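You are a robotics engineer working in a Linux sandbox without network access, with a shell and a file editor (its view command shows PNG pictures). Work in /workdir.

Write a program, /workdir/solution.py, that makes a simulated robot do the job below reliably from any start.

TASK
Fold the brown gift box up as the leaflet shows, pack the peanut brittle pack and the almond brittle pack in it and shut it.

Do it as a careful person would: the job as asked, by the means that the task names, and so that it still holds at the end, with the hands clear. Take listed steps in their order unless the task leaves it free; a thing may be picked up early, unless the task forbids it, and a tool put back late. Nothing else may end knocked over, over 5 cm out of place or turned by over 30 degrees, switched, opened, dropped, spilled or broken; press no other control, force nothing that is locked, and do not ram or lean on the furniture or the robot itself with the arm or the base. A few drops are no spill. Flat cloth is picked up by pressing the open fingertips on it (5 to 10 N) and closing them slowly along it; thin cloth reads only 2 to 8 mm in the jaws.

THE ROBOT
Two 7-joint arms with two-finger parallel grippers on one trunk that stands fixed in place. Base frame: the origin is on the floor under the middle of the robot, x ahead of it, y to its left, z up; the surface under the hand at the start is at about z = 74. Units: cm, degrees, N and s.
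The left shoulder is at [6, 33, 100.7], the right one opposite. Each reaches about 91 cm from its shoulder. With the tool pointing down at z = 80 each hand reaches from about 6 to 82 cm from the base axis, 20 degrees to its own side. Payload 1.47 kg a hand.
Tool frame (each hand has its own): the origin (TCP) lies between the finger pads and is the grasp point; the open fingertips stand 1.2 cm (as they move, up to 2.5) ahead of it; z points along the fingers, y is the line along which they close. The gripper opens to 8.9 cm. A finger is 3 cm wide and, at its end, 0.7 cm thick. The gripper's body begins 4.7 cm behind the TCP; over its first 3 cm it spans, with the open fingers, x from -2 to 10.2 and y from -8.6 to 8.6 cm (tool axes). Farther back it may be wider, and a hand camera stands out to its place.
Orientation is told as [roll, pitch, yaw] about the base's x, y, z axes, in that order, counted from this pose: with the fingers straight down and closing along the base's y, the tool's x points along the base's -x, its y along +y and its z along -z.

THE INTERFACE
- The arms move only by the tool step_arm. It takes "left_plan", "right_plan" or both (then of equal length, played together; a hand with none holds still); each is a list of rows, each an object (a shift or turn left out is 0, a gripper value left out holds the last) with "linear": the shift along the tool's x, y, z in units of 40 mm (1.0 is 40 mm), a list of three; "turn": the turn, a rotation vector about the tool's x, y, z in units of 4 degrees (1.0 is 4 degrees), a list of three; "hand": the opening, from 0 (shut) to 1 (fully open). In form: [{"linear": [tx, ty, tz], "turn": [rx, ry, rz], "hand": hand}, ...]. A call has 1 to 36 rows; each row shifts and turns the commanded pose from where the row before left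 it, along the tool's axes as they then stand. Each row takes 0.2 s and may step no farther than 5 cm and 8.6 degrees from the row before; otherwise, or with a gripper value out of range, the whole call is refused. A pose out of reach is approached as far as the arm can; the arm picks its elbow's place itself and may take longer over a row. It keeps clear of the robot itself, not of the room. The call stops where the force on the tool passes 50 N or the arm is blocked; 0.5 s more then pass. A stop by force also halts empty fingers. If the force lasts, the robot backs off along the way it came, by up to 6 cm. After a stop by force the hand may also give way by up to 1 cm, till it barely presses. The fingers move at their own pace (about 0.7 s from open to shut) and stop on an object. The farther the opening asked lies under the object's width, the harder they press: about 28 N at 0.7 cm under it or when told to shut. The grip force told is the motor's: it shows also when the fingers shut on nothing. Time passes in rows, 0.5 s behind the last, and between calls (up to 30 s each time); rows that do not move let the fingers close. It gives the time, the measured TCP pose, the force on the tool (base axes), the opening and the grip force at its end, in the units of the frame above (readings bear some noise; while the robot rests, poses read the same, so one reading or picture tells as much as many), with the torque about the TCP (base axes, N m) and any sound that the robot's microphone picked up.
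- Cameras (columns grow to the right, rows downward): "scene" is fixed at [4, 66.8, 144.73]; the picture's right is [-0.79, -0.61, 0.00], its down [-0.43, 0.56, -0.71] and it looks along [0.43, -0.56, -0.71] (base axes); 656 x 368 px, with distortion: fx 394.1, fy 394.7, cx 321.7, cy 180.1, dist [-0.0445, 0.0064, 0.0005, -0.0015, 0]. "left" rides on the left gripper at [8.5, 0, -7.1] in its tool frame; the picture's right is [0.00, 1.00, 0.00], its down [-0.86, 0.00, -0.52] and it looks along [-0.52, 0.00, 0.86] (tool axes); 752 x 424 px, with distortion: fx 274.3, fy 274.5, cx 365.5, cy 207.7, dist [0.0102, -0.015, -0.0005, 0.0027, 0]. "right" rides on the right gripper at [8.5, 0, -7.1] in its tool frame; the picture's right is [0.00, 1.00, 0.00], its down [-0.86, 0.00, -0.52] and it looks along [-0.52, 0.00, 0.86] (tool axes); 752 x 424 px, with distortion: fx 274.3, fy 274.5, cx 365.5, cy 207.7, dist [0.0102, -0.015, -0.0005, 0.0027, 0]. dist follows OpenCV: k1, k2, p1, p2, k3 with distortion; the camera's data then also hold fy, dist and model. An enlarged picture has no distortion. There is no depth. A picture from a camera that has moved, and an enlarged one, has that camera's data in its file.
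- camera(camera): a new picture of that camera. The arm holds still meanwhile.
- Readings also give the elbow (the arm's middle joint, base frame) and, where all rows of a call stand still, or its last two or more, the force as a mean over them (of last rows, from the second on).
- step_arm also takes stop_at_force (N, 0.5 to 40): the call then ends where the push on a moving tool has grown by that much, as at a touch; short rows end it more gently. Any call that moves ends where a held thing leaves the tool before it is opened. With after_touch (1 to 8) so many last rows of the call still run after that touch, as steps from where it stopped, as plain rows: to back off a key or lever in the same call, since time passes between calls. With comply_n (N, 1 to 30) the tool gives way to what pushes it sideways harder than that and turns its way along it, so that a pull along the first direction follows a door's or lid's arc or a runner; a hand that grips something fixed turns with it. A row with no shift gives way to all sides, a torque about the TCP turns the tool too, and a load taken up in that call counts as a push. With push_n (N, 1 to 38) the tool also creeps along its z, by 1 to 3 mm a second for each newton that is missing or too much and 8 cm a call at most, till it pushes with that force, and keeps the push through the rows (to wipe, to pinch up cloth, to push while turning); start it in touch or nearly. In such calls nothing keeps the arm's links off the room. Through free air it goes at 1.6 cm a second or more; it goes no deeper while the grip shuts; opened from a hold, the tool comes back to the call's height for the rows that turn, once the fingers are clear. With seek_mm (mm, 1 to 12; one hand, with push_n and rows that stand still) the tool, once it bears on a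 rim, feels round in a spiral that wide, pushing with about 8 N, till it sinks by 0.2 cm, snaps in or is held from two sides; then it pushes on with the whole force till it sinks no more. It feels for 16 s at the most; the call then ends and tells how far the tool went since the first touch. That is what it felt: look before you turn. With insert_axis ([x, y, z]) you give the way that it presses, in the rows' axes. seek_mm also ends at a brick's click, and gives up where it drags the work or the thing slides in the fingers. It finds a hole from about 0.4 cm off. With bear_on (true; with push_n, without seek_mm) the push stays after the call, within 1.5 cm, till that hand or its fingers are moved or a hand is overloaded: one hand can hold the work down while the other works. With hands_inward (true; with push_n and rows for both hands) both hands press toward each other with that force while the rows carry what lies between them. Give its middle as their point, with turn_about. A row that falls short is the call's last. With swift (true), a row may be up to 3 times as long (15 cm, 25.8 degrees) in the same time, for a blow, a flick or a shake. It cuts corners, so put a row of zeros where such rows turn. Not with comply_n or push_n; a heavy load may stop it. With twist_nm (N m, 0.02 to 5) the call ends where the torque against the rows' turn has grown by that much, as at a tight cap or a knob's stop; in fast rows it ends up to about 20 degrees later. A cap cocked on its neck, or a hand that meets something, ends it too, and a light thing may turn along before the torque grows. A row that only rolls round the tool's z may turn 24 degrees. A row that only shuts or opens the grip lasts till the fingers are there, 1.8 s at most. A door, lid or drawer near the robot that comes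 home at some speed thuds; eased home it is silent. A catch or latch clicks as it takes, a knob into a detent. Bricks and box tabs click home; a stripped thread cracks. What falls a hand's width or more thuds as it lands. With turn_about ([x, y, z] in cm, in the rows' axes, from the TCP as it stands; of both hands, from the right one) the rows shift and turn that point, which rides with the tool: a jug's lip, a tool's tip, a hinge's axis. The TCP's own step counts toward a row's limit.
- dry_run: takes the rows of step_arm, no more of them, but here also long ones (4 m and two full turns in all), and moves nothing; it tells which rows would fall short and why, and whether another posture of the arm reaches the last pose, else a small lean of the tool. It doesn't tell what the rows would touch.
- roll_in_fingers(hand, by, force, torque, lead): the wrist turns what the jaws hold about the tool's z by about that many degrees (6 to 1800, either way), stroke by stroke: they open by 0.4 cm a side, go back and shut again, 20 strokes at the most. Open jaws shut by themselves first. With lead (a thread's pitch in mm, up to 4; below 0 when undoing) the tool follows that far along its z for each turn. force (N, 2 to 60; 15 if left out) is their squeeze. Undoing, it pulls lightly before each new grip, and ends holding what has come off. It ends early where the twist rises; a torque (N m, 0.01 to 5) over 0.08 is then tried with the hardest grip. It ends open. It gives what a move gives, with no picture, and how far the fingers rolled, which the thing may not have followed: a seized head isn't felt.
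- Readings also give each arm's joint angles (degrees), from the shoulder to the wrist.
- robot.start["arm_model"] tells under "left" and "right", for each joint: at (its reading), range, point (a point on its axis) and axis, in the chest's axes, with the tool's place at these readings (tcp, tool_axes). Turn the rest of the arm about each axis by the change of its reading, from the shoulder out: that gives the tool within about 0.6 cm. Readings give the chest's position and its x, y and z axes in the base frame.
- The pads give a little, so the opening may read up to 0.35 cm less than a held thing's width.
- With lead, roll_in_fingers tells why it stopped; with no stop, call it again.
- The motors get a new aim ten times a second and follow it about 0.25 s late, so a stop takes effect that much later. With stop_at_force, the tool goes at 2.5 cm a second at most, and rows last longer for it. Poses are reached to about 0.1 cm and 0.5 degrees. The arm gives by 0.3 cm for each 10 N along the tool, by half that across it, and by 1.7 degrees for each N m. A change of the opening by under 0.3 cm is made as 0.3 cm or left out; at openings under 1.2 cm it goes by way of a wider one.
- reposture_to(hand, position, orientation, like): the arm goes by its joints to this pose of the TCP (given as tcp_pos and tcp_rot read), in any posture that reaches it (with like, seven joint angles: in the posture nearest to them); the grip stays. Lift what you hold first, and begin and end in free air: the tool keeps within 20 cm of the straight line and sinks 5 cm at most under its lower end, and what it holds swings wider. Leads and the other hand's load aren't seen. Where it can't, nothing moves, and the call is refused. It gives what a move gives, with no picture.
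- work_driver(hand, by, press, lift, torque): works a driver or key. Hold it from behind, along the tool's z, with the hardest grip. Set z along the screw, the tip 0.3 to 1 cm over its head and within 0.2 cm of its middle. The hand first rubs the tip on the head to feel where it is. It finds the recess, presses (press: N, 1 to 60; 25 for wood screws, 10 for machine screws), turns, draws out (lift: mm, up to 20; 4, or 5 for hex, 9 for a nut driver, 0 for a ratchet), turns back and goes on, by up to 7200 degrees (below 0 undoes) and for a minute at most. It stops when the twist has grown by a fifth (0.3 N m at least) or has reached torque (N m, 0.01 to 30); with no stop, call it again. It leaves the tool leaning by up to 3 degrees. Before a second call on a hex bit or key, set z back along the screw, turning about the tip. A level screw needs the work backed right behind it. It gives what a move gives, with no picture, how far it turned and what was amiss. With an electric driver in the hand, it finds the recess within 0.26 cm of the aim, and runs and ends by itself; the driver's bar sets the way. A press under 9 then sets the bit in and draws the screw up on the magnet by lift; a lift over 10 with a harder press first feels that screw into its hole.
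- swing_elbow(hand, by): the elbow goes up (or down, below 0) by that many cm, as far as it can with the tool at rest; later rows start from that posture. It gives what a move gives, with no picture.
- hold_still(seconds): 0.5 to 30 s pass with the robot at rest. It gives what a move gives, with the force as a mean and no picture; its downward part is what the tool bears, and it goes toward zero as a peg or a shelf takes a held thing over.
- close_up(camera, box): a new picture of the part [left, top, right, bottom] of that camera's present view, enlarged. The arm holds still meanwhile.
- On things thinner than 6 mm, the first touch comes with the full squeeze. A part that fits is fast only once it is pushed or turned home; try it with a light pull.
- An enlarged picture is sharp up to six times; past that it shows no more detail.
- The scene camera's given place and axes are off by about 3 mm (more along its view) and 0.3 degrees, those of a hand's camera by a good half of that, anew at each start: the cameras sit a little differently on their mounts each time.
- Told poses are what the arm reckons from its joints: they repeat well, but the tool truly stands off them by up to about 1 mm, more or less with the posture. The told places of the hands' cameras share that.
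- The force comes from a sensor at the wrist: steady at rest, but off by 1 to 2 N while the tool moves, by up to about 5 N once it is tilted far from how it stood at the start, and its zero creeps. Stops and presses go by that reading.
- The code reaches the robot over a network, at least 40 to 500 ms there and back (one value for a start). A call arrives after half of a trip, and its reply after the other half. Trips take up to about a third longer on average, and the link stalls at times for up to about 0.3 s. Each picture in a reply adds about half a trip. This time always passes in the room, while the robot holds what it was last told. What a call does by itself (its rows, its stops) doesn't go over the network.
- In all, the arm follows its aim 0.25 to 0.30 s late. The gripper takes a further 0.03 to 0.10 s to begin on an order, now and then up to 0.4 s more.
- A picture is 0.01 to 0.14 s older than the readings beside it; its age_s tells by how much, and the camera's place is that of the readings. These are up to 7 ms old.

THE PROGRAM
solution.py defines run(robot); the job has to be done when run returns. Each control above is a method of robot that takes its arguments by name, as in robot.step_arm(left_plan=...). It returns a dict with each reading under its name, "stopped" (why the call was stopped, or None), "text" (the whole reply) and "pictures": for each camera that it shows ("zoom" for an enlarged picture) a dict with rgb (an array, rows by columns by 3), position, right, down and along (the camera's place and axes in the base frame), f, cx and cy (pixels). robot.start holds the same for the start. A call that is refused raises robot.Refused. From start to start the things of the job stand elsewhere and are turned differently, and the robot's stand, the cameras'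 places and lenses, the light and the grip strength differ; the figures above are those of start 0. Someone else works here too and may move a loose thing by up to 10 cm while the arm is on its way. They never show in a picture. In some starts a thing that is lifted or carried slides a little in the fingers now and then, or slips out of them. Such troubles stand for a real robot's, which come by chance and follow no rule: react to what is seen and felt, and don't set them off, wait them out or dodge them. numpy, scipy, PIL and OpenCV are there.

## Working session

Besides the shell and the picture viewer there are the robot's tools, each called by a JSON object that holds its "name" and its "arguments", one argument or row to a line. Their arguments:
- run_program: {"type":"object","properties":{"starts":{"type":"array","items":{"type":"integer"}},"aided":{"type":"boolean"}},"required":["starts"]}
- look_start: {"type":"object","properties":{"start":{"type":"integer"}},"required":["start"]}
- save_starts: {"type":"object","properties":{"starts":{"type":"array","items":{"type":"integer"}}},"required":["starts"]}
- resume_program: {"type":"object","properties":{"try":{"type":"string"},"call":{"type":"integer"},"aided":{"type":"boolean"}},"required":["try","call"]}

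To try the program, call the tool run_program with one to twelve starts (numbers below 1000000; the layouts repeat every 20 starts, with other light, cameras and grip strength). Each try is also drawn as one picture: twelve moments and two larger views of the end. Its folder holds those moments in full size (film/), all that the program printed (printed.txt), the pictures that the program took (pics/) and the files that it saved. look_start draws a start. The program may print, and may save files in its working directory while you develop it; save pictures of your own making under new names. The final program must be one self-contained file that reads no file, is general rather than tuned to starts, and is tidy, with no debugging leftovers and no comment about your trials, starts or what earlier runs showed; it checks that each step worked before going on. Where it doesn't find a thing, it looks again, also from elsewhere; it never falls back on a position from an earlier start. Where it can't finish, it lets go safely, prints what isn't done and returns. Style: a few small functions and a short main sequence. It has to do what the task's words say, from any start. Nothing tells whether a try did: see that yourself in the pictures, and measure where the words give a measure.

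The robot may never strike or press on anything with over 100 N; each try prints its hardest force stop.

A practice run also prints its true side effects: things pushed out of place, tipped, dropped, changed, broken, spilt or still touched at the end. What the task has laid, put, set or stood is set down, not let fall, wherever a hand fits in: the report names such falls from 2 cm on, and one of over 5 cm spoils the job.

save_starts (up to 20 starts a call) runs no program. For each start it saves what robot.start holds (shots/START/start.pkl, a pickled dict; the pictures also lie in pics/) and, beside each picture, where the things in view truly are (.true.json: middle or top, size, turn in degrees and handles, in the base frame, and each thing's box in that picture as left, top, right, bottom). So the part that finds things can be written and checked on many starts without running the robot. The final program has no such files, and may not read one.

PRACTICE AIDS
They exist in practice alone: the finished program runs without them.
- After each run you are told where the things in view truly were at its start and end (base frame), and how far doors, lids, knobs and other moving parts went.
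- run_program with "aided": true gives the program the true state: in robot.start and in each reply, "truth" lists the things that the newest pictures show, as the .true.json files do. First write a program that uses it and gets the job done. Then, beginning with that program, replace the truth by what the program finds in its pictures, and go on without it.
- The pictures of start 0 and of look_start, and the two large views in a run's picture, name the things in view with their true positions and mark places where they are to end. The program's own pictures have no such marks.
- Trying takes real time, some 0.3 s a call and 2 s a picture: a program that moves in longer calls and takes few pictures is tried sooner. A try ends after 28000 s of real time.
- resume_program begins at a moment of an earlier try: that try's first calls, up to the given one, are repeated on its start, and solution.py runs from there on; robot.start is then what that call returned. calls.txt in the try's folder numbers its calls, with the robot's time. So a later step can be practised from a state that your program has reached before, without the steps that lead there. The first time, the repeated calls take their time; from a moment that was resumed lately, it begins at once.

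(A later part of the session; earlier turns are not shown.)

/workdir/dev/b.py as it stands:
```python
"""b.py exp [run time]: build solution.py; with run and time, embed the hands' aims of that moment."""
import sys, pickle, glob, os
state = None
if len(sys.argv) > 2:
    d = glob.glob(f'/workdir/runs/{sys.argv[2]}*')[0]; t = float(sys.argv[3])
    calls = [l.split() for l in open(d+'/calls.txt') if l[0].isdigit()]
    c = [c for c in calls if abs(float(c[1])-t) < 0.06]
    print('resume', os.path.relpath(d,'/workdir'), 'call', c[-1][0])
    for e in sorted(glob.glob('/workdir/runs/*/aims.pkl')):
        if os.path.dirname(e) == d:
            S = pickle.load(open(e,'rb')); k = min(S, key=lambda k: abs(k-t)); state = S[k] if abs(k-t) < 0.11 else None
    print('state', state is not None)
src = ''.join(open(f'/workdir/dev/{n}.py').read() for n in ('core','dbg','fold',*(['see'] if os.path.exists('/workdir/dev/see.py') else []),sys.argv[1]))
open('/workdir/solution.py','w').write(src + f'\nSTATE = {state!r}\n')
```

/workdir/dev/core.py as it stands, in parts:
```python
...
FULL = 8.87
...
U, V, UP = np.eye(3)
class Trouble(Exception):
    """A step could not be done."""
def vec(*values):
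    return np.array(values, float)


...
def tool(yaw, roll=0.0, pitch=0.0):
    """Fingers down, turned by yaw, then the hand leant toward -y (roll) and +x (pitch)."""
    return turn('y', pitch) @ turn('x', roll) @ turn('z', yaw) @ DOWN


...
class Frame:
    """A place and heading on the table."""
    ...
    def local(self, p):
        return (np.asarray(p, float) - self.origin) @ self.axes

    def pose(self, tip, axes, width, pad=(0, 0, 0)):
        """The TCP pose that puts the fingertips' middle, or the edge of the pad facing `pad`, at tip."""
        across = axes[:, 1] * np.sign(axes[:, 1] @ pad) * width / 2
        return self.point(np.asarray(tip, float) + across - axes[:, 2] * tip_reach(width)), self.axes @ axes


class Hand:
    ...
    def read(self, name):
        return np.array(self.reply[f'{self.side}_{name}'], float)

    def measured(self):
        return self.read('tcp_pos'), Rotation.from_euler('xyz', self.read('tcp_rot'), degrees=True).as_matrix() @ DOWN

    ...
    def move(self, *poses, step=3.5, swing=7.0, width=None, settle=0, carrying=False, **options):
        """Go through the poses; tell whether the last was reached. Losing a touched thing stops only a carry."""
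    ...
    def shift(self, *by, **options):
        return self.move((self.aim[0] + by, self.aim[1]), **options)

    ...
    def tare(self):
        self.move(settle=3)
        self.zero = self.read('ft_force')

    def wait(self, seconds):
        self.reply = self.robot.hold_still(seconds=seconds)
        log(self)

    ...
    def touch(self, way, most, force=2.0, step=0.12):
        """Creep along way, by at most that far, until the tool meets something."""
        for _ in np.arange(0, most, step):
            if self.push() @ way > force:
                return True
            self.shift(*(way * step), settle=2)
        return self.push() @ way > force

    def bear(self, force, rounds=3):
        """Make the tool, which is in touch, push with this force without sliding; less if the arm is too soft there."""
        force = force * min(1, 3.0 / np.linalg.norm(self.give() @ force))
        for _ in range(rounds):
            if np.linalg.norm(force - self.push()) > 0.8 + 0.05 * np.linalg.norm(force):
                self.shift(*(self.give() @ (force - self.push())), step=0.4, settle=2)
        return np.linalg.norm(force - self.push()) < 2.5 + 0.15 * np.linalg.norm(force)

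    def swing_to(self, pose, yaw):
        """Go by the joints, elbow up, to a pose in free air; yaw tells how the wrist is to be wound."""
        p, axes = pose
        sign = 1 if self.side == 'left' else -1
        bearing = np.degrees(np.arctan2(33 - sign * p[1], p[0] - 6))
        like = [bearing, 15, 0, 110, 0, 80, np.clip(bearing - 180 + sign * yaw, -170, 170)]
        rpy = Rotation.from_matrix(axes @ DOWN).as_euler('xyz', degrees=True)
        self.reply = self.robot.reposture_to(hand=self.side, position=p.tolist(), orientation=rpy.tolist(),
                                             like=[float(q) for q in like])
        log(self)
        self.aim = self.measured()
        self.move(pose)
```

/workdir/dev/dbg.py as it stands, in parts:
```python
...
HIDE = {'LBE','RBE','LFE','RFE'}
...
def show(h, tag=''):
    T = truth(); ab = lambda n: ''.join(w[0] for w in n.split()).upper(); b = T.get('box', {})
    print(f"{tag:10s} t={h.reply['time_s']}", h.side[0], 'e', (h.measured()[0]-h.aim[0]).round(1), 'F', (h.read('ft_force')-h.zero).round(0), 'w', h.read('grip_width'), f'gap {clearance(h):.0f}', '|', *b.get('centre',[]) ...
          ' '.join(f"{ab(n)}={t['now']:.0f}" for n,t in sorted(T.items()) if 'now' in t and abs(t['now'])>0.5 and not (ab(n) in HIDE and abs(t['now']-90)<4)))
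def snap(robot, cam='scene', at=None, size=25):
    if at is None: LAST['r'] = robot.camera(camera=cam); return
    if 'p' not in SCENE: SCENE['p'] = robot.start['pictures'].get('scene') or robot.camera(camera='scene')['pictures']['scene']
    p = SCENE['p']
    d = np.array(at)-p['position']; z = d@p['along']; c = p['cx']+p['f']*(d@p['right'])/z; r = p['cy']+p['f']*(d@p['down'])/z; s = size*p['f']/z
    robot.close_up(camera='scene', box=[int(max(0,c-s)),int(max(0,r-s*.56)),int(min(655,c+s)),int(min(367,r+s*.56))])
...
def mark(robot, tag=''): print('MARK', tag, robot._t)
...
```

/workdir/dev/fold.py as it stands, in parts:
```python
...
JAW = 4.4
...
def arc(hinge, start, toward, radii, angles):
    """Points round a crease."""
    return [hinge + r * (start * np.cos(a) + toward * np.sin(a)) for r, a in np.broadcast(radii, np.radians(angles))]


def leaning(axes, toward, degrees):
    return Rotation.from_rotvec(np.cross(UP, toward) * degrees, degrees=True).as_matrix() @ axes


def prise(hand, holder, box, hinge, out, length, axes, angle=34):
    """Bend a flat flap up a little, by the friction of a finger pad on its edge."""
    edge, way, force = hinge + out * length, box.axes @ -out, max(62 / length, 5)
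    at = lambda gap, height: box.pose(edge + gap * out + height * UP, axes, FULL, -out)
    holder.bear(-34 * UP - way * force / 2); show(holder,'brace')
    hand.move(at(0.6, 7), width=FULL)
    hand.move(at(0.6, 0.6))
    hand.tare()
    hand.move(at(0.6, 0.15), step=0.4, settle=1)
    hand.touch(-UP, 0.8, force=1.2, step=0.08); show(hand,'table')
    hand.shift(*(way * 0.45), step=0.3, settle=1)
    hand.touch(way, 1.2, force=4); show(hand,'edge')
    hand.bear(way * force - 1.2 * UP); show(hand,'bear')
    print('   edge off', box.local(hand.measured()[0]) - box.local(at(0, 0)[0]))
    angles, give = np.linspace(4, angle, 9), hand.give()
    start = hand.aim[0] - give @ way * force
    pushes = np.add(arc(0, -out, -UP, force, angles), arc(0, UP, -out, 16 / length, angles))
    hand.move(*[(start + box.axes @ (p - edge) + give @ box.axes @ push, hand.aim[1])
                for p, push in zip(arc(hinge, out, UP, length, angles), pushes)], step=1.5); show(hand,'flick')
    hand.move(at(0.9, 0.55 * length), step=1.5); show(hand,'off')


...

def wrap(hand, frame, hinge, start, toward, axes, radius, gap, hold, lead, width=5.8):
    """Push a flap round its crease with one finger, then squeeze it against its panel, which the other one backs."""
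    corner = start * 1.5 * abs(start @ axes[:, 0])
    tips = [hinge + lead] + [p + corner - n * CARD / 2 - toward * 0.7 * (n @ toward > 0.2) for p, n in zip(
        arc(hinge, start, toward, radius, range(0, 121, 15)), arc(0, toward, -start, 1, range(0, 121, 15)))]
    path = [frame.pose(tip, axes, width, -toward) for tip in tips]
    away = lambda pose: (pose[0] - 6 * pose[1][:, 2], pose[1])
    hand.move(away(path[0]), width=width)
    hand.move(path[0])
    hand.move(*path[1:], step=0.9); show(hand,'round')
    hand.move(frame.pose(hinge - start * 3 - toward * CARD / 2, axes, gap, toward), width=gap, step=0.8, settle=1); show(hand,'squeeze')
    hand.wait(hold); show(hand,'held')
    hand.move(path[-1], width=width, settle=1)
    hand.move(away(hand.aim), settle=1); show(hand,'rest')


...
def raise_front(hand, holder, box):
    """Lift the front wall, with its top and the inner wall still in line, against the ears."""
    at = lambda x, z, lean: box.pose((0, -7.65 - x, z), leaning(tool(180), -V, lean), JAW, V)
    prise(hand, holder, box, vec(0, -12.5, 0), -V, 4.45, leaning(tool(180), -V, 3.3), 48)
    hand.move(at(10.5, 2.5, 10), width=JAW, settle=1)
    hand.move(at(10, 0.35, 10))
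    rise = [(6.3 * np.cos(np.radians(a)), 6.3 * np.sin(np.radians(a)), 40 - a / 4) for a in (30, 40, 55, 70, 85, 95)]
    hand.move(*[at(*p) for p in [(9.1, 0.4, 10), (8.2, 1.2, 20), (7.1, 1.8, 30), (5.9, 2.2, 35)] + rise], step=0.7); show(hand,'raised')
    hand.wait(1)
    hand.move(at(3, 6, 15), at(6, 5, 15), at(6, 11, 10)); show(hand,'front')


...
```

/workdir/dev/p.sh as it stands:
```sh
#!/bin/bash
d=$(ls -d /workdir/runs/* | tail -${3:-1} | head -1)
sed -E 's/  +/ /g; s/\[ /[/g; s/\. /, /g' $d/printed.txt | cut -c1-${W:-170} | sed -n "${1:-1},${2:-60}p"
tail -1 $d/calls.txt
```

```bash
cd /workdir; python3 - <<'EOF'
s=open('dev/core.py').read()
a=s.index('    def bear('); b=s.index('    def swing_to')
s=s[:a]+'''    def bear(self, force, rounds=3):
        """Make the tool, which is in touch, push with this force without sliding; less where the arm would bend too far."""
        for _ in range(rounds):
            bent = self.aim[0] - self.measured()[0] + self.give() @ (force - self.push())
            force = force * min(1, 3.2 / np.linalg.norm(bent))
            if np.linalg.norm(force - self.push()) > 0.8 + 0.05 * np.linalg.norm(force):
                self.shift(*(self.give() @ (force - self.push())), step=0.4, settle=2)
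        return np.linalg.norm(force - self.push()) < 2.5 + 0.15 * np.linalg.norm(force)

'''+s[b:]
s=s.replace('''            force = force * min(1, 3.2 / np.linalg.norm(bent))
            if np.linalg.norm(force - self.push()) > 0.8 + 0.05 * np.linalg.norm(force):
                self.shift(*(self.give() @ (force - self.push())), step=0.4, settle=2)
        return np.linalg.norm(force - self.push()) < 2.5 + 0.15 * np.linalg.norm(force)''','''            goal = force * min(1, 3.2 / np.linalg.norm(bent))
            if np.linalg.norm(goal - self.push()) > 0.8 + 0.05 * np.linalg.norm(goal):
                self.shift(*(self.give() @ (goal - self.push())), step=0.4, settle=2)
        return np.linalg.norm(goal - self.push()) < 2.5 + 0.15 * np.linalg.norm(goal)''')
open('dev/core.py','w').write(s)
s=open('dev/fold.py').read()
a=s.index('def prise('); b=s.index('def wrap(')
s=s[:a]+'''def prise(hand, holder, box, hinge, out, length, axes, force, angle=34):
    """Bend a flat flap up a little, by the friction of a finger pad on its edge; tell whether it came along."""
    edge, way = hinge + out * length, box.axes @ -out
    at = lambda gap, height: box.pose(edge + gap * out + height * UP, axes, FULL, -out)
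    holder.bear(-36 * UP - way * force / 2); show(holder,'brace')
    hand.move(at(0.6, 7), width=FULL)
    hand.move(at(0.6, 0.6))
    hand.tare()
    hand.move(at(0.6, 0.05), step=0.4, settle=1)
    hand.touch(-UP, 0.8, force=1.5, step=0.1); show(hand,'table')
    level = hand.measured()[0][2]
    hand.shift(*(way * 0.65), step=0.3, settle=1)
    hand.touch(way, 1.2, force=5, step=0.2); show(hand,'edge')
    hand.bear(way * force - 2.5 * UP); show(hand,'bear')
    print('   edge off', box.local(hand.measured()[0]) - box.local(at(0, 0)[0]), 'level', hand.measured()[0][2] - level)
    angles, give = np.linspace(4, angle, 9), hand.give()
    start = hand.aim[0] - give @ (way * force - 1.5 * UP)
    pushes = np.add(arc(0, -out, -UP, force, angles), arc(0, UP, -out, 16 / length, angles))
    hand.move(*[(start + box.axes @ (p - edge) + give @ box.axes @ push, hand.aim[1])
                for p, push in zip(arc(hinge, out, UP, length, angles), pushes)], step=1.5); show(hand,'flick')
    held = hand.push() @ way > force / 2
    hand.move(at(0.9, 0.55 * length), step=1.5); show(hand,'off')
    return held


def raise_flap(hand, holder, box, hinge, out, length, yaw, angle, hold, force, near=(0, 0, 0)):
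    """Fold a flat flap up to this angle and let it spring back; it is prised `near` closer to the holding hand."""
    axes = leaning(tool(yaw), out, 3.3)
    at = lambda radii, angles: [box.pose(p, axes, JAW, -out) for p in arc(hinge + 0.25 * UP, out, UP, length + np.array(radii), angles)]
    if not any(prise(hand, holder, box, hinge + near, out, length, axes, force * more) for more in (1, 1.1, 1.25)):
        raise Trouble('a flap could not be lifted')
    hand.move(*at([1.5], 25), width=JAW, settle=2)
    hand.move(*at([0.8, 0], 0))
    hand.move(*at([-0.45, -0.6, -0.75, -0.95, -1.15, -1.35], [4, 10, 18, 29, 45, 60]), step=length / 6); show(hand,'under')
    hand.move(*at(-1.35, np.linspace(75, angle, 5)))
    hand.wait(hold); show(hand,'held')
    hand.move(*at([-1.2, -1.2, -1, 0], np.linspace(angle, 45, 5)[1:]))
    hand.shift(0, 0, 6); show(hand,'back')


'''+s[b:]
s=s.replace("leaning(tool(180), -V, 3.3), 48)","leaning(tool(180), -V, 3.3), 14, 48)")
open('dev/fold.py','w').write(s)
EOF
cat > dev/e2.py <<'EOF'
def test(robot, L, R):
    HIDE.update({'LS','RS','FW','WT','IW'})
    box = Frame(45.8,12.1,0)
    L.move(box.pose((9,26,10), tool(270), FULL))
    raise_flap(L, R, box, vec(8.2,22.2,0), U, 3.65, 270, 180, 4, 14, -1.9*V)
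    L.move(box.pose((9,27,10), tool(270), FULL), box.pose((-9,27,10), tool(270), FULL))
    raise_flap(L, R, box, vec(-8.2,22.2,0), -U, 3.65, 270, 180, 4, 14, -1.9*V)
    mark(robot)
    L.move(box.pose((-4,30,11), tool(270), FULL), box.pose((0,30,11), tool(180), FULL))
    raise_flap(L, R, box, vec(0,26.4,0), V, 3.7, 180, 180, 6, 16)
    snap(robot,'left')
    mark(robot)
EOF
python3 dev/b.py e2 047 335.8
```

```text
resume runs/047_start4 call 204
state True
```

{"name": "resume_program", "arguments": {
  "try": "runs/047_start4",
  "call": 204,
  "aided": true
}}

```text
start 4: the program ran to its end; ended at 440 s after 67 calls; force stops 0; side effects: gift box lid is still touched; picture: runs/049_start4/film.png
truly, at the start (base frame, cm): brown gift box middle [48.0, 19.1, 74.1], turned 3.0 degrees; peanut brittle pack middle [43.7, -24.6, 75.7], turned 22.0 degrees; brown gift box inside top [48.0, 19.2, 74.3], turned 3.0 degrees; almond brittle pack middle [52.4, -21.2, 75.7], turned 22.0 degrees; brittle board middle [48.1, -22.9, 74.4], turned 22.0 degrees; brown gift box left side middle [37.1, 18.5, 74.1], turned to 0.0 degrees (shut 90.0, open 0.0); brown gift box front wall middle [48.5, 9.2, 74.1], turned to -0.0 degrees (shut 90.0, open 0.0); brown gift box left front ear middle [37.6, 8.4, 74.1], turned to -0.0 degrees (shut 90.0, open 0.0); brown gift box wall top middle [48.6, 6.6, 74.1], turned to -0.0 degrees (shut 90.0, open 0.0); brown gift box back wall middle [47.5, 29.0, 74.1], turned to -0.0 degrees (shut 90.0, open 0.0); brown gift box left back ear middle [36.6, 28.4, 74.1], turned to 0.0 degrees (shut 90.0, open 0.0); brown gift box inner wall middle [48.8, 4.0, 74.1], turned to 0.0 degrees (shut 90.0, open 0.0);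 brown gift box right side middle [58.9, 19.6, 74.1], turned to 0.0 degrees (shut 90.0, open 0.0); brown gift box right front ear middle [59.4, 9.5, 74.1], turned to -0.0 degrees (shut 90.0, open 0.0); brown gift box right back ear middle [58.4, 29.5, 74.1], turned to 0.0 degrees (shut 90.0, open 0.0); brown gift box lid middle [47.0, 38.4, 74.1], turned to 0.0 degrees (shut 90.0, open 0.0)
truly, at the end (base frame, cm): brown gift box middle [45.8, 12.1, 74.2], turned -1.0 degrees; brown gift box lid middle [46.0, 31.4, 74.1], turned to 0.1 degrees (shut 90.0, open 0.0); brown gift box back wall middle [45.9, 22.0, 74.1], turned to -0.1 degrees (shut 90.0, open 0.0); brown gift box left lid wing middle [38.1, 31.8, 75.8], turned to 100.5 degrees (shut 90.0, open 0.0); brown gift box right lid wing middle [53.9, 31.6, 75.8], turned to 99.8 degrees (shut 90.0, open 0.0); brown gift box lid flap middle [46.1, 38.2, 75.9], turned to 101.8 degrees (shut 90.0, open 0.0); brown gift box left back ear middle [39.8, 19.5, 76.4], turned to 89.5 degrees (shut 90.0, open 0.0); brown gift box right back ear middle [52.0, 19.4, 76.4], turned to 89.5 degrees (shut 90.0, open 0.0); brown gift box left side middle [37.2, 12.2, 76.4], turned to 89.5 degrees (shut 90.0, open 0.0); brown gift box right side middle [54.5, 12.0, 76.4], turned to 89.5 degrees (shut 90.0, open 0.0); brown gift box inner wall middle [45.8, 5.1, 76.4], turned to 87.1 degrees (shut 90.0, open 0.0); brown gift box wall top middle [45.8, 4.7, 78.6], turned to 91.9 degrees (shut 90.0, open 0.0)
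truly, parts that move: brown gift box left side turns from 90 (shut) to 0 (open) degrees: 0 at the start, 0 to 89.6 on the way, 89.5 at the end; brown gift box front wall turns from 90 (shut) to 0 (open) degrees: -0 at the start, -0 to -0 on the way, -0 at the end; brown gift box left front ear turns from 90 (shut) to 0 (open) degrees: -0 at the start, -0 to -0 on the way, -0 at the end; brown gift box wall top turns from 90 (shut) to 0 (open) degrees: -0 at the start, -0 to 92 on the way, 91.9 at the end; brown gift box back wall turns from 90 (shut) to 0 (open) degrees: -0 at the start, -0.1 to -0 on the way, -0.1 at the end; brown gift box left back ear turns from 90 (shut) to 0 (open) degrees: 0 at the start, 0 to 89.5 on the way, 89.5 at the end; brown gift box inner wall turns from 90 (shut) to 0 (open) degrees: 0 at the start, 0 to 87.1 on the way, 87.1 at the end; brown gift box right side turns from 90 (shut) to 0 (open) degrees: 0 at the start, 0 to 89.6 on the way, 89.5 at the end
] F [14. -0.  4.] w 8.91 gap 2 | 45.8 12.1 74.2 0.0  RLW=33
off        t=355.9 l e [-0.1 -0.1  0. ] F [ 0. -0.  0.] w 8.88 gap 2 | 45.8 12.1 74.2 0.0  RLW=12
under      t=360.3 l e [ 0.3 -0.1  0.4] F [ 6. -0.  2.] w 4.51 gap 4 | 45.8 12.1 74.2 0.0  RLW=68
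held       t=366.4 l e [ 0.  -0.1  0.3] F [ 0. -0.  5.] w 4.43 gap 4 | 45.8 12.1 74.2 0.0  RLW=172
back       t=368.8 l e [-0.1 -0.1  0. ] F [-0.  0. -0.] w 4.4 gap 7 | 45.8 12.1 74.2 0.0  RLW=100
brace      t=374.5 r e [1.1 0.5 2.8] F [ 4. -1. 29.] w 6.4 gap 11 | 45.8 12.1 74.2 0.0  RLW=100
table      t=380.2 l e [-0.  -0.1  0.1] F [1. 1. 2.] w 8.88 gap 2 | 45.8 12.1 74.2 0.0  RLW=100
edge       t=383.9 l e [-0.3 -0.1  0. ] F [-6.  1.  5.] w 8.88 gap 2 | 45.8 12.1 74.2 0.0  RLW=100
bear       t=387.7 l e [-1.  -0.  -0.4] F [-14.  -1.   2.] w 8.91 gap 2 | 45.8 12.1 74.2 0.0  RLW=100
   edge off [ 0.19 -0.05 -0.1 ] level -0.10999999999999943
flick      t=390.1 l e [-0.9 -0.1 -0.4] F [-13.   0.   2.] w 8.91 gap 2 | 45.8 12.1 74.2 0.0  LLW=31 RLW=100
off        t=391.1 l e [-0.  -0.1 -0.1] F [0. 0. 0.] w 8.83 gap 2 | 45.8 12.1 74.2 0.0  LLW=10 RLW=100
under      t=396.7 l e [-0.5 -0.1 -0.1] F [-7. -0.  3.] w 4.51 gap 4 | 45.8 12.1 74.2 -1.0  LLW=59 RLW=100
held       t=403.4 l e [ 0.  -0.1  0.3] F [-2. -1.  8.] w 4.48 gap 3 | 45.8 12.1 74.2 -1.0  LLW=172 RLW=100
back       t=405.8 l e [-0.1  0.  -0.1] F [ 0.  0. -0.] w 4.4 gap 8 | 45.8 12.1 74.2 -1.0  LLW=100 RLW=100
MARK  405.8
brace      t=411.9 r e [1.1 0.3 2.9] F [ 1. -6. 32.] w 6.37 gap 12 | 45.8 12.1 74.2 -1.0  LLW=100 RLW=100
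table      t=417.6 l e [-0.  -0.1  0.1] F [1. 1. 2.] w 8.88 gap 3 | 45.8 12.1 74.2 -1.0  LLW=100 RLW=100
edge       t=420.2 l e [-0.1  0.3  0. ] F [1. 7. 2.] w 8.91 gap 3 | 45.8 12.1 74.2 -1.0  LLW=100 RLW=100
bear       t=421.6 l e [-0.1  0.8  0. ] F [-1. 16.  2.] w 8.91 gap 3 | 45.8 12.1 74.2 -1.0  LLW=100 RLW=100
   edge off [-0.04  0.01 -0.05] level -0.05999999999998806
flick      t=424.0 l e [0.  0.7 0.2] F [-1. 15.  6.] w 8.91 gap 2 | 45.8 12.1 74.2 -1.0  LLW=100 LF=35 RLW=100
off        t=424.9 l e [-0.  -0.1  0. ] F [0. 0. 0.] w 8.88 gap 4 | 45.8 12.1 74.2 -1.0  LLW=100 LF=13 RLW=100
under      t=429.3 l e [0.  0.1 0.1] F [1. 5. 2.] w 4.51 gap 5 | 45.8 12.1 74.2 -1.0  LLW=100 LF=70 RLW=100
held       t=437.4 l e [ 0.1 -0.1  0.3] F [0. 1. 5.] w 4.43 gap 1 | 45.8 12.1 74.2 -1.0  LLW=100 LF=172 RLW=100
back       t=440.0 l e [-0.1 -0.   0.1] F [0. 0. 0.] w 4.43 gap 9 | 45.8 12.1 74.2 -1.0  LLW=100 LF=102 RLW=100
MARK  440.0
```

```bash
cd /workdir; dev/p.sh 1 12
```

```text
brace t=339.5 r e [0.1 1, 3, ] F [-6, 0, 33.] w 6.37 gap 10 | 45.8 12.1 74.2 0.0 
table t=346.2 l e [-0, -0.1 0.1] F [-0, 0, 2.] w 8.88 gap 2 | 45.8 12.1 74.2 0.0 
edge t=348.8 l e [0.3 -0.1 0.2] F [7, -1, -0.] w 8.88 gap 2 | 45.8 12.1 74.2 0.0 RLW=2
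bear t=352.6 l e [0.9 -0.1 0.5] F [13, -1, 3.] w 8.91 gap 2 | 45.8 12.1 74.2 0.0 
 edge off [0.07 -0.08 -0.12] level -0.0799999999999983
flick t=354.9 l e [0.9 -0.1 0.7] F [14, -0, 4.] w 8.91 gap 2 | 45.8 12.1 74.2 0.0 RLW=33
off t=355.9 l e [-0.1 -0.1 0, ] F [0, -0, 0.] w 8.88 gap 2 | 45.8 12.1 74.2 0.0 RLW=12
under t=360.3 l e [0.3 -0.1 0.4] F [6, -0, 2.] w 4.51 gap 4 | 45.8 12.1 74.2 0.0 RLW=68
held t=366.4 l e [0, -0.1 0.3] F [0, -0, 5.] w 4.43 gap 4 | 45.8 12.1 74.2 0.0 RLW=172
back t=368.8 l e [-0.1 -0.1 0, ] F [-0, 0, -0.] w 4.4 gap 7 | 45.8 12.1 74.2 0.0 RLW=100
brace t=374.5 r e [1.1 0.5 2.8] F [4, -1, 29.] w 6.4 gap 11 | 45.8 12.1 74.2 0.0 RLW=100
table t=380.2 l e [-0, -0.1 0.1] F [1, 1, 2.] w 8.88 gap 2 | 45.8 12.1 74.2 0.0 RLW=100
271 440.0 s camera
```

```bash
cd /workdir; ls; ls dev; ls runs | tail -5; cat dev/core.py
```

```text
dev
pics
runs
shots
solution.py
start0
a.jpg
a.png
b.jpg
b.py
base.py
core.py
dbg.py
e1.py
e2.py
fitc.py
fold.py
m4.py
m_left0.jpg
m_left1.jpg
m_right0.jpg
m_right1.jpg
m_scene0.jpg
m_scene1.jpg
mont.py
p.sh
rect.py
rect_raw.png
top.py
truth.py
util.py
045_start4
046_start4
047_start4
048_start4
049_start4
import re

import numpy as np
import cv2
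from scipy.spatial.transform import Rotation

DOWN = np.diag([-1.0, 1.0, -1.0])
FULL = 8.87
TABLE = 74.0
U, V, UP = np.eye(3)


class Trouble(Exception):
    """A step could not be done."""


def vec(*values):
    return np.array(values, float)


def turn(axis, degrees):
    return Rotation.from_euler(axis, degrees, degrees=True).as_matrix()


def tool(yaw, roll=0.0, pitch=0.0):
    """Fingers down, turned by yaw, then the hand leant toward -y (roll) and +x (pitch)."""
    return turn('y', pitch) @ turn('x', roll) @ turn('z', yaw) @ DOWN


def tip_reach(width):
    """How far the fingertips stand ahead of the TCP at this opening."""
    return np.sqrt(30.25 - (width / 2 - 0.89) ** 2) - 2.98


class Frame:
    """A place and heading on the table."""

    def __init__(self, x, y, yaw):
        self.origin, self.yaw, self.axes = vec(x, y, TABLE), yaw, turn('z', yaw)

    def point(self, p):
        return self.origin + np.asarray(p, float) @ self.axes.T

    def local(self, p):
        return (np.asarray(p, float) - self.origin) @ self.axes

    def pose(self, tip, axes, width, pad=(0, 0, 0)):
        """The TCP pose that puts the fingertips' middle, or the edge of the pad facing `pad`, at tip."""
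        across = axes[:, 1] * np.sign(axes[:, 1] @ pad) * width / 2
        return self.point(np.asarray(tip, float) + across - axes[:, 2] * tip_reach(width)), self.axes @ axes


class Hand:
    """One arm, with the pose that it was last told."""

    def __init__(self, robot, side):
        self.robot, self.side, self.reply, self.other = robot, side, robot.start, None
        self.aim = self.measured()
        self.zero = vec(0, 0, 0)
        self.model = arm_model(robot)[side]

    def read(self, name):
        return np.array(self.reply[f'{self.side}_{name}'], float)

    def measured(self):
        return self.read('tcp_pos'), Rotation.from_euler('xyz', self.read('tcp_rot'), degrees=True).as_matrix() @ DOWN

    def route(self, poses, step, swing):
        """The poses, filled in so that each is one row from the one before."""
        route, (p, axes) = [], self.aim
        for goal, goal_axes in poses:
            twist = Rotation.from_matrix(axes.T @ goal_axes).as_rotvec()
            n = int(max(np.linalg.norm(goal - p) / step, np.degrees(np.linalg.norm(twist)) / swing) - 1e-6) + 1
            route += [(p + (goal - p) * i / n, axes @ Rotation.from_rotvec(twist * i / n).as_matrix())
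                      for i in range(1, n + 1)]
            p, axes = goal, goal_axes
        return route

    def move(self, *poses, step=3.5, swing=7.0, width=None, settle=0, carrying=False, **options):
        """Go through the poses; tell whether the last was reached. Losing a touched thing stops only a carry."""
        route = self.route(poses, step, swing)
        route += [route[-1] if route else self.aim] * settle
        while route:
            part = route[:36]
            rows = [{'linear': ((q - p) @ axes / 4).tolist(),
                     'turn': (Rotation.from_matrix(axes.T @ after).as_rotvec(degrees=True) / 4).tolist()}
                    for (p, axes), (q, after) in zip([self.aim] + part, part)]
            if width is not None:
                rows = [dict(row, hand=min(width / FULL, 1.0)) for row in rows]
            self.reply = self.robot.step_arm(**{self.side + '_plan': rows}, **options)
            log(self)
            why = self.reply['stopped'] or ''
            if not why and 'out of reach' not in self.reply['text']:
                self.aim, route = part[-1], route[36:]
                continue
            self.aim = self.measured()
            self.other.resume(self.reply)
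            if carrying or 'left the tool' not in why:
                return False
            route = self.route(route[max(int(re.search(r'row (\d+)', why)[1]) - 2, 0):], step, swing)
        return True

    def resume(self, reply):
        """A stop of the other arm slackens this one too: take up the old pose again."""
        self.reply, before = reply, self.aim
        self.aim = self.measured()
        if np.linalg.norm(before[0] - self.aim[0]) > 0.3:
            self.move(before, step=1)

    def shift(self, *by, **options):
        return self.move((self.aim[0] + by, self.aim[1]), **options)

    def grip(self, width):
        self.move(width=width, settle=4)
        return float(self.read('grip_width'))

    def tare(self):
        self.move(settle=3)
        self.zero = self.read('ft_force')

    def wait(self, seconds):
        self.reply = self.robot.hold_still(seconds=seconds)
        log(self)

    def give(self):
        """How far the tool yields for each newton, as a matrix: a little in each joint and a little all round."""
        model, spin, offset, lines = self.model, np.eye(3), np.zeros(3), []
        for axis, point, by in zip(model['axis'], model['point'], self.read('joint angles') - model['at']):
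            axis, point = spin @ axis, spin @ point + offset
            lines.append((axis, point))
            step = Rotation.from_rotvec(axis * by, degrees=True).as_matrix()
            spin, offset = step @ spin, step @ (offset - point) + point
        levers = np.array([np.cross(axis, spin @ model['tcp'] + offset - point) for axis, point in lines])
        return 12e-6 * levers.T @ levers + 0.018 * np.eye(3)

    def push(self):
        """The force that the tool puts on what it touches."""
        return self.zero - self.read('ft_force')

    def touch(self, way, most, force=2.0, step=0.12):
        """Creep along way, by at most that far, until the tool meets something."""
        for _ in np.arange(0, most, step):
            if self.push() @ way > force:
                return True
            self.shift(*(way * step), settle=2)
        return self.push() @ way > force

    def bear(self, force, rounds=3):
        """Make the tool, which is in touch, push with this force without sliding; less where the arm would bend too far."""
        for _ in range(rounds):
            bent = self.aim[0] - self.measured()[0] + self.give() @ (force - self.push())
            goal = force * min(1, 3.2 / np.linalg.norm(bent))
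            if np.linalg.norm(goal - self.push()) > 0.8 + 0.05 * np.linalg.norm(goal):
                self.shift(*(self.give() @ (goal - self.push())), step=0.4, settle=2)
        return np.linalg.norm(goal - self.push()) < 2.5 + 0.15 * np.linalg.norm(goal)

    def swing_to(self, pose, yaw):
        """Go by the joints, elbow up, to a pose in free air; yaw tells how the wrist is to be wound."""
        p, axes = pose
        sign = 1 if self.side == 'left' else -1
        bearing = np.degrees(np.arctan2(33 - sign * p[1], p[0] - 6))
        like = [bearing, 15, 0, 110, 0, 80, np.clip(bearing - 180 + sign * yaw, -170, 170)]
        rpy = Rotation.from_matrix(axes @ DOWN).as_euler('xyz', degrees=True)
        self.reply = self.robot.reposture_to(hand=self.side, position=p.tolist(), orientation=rpy.tolist(),
                                             like=[float(q) for q in like])
        log(self)
        self.aim = self.measured()
        self.move(pose)
```

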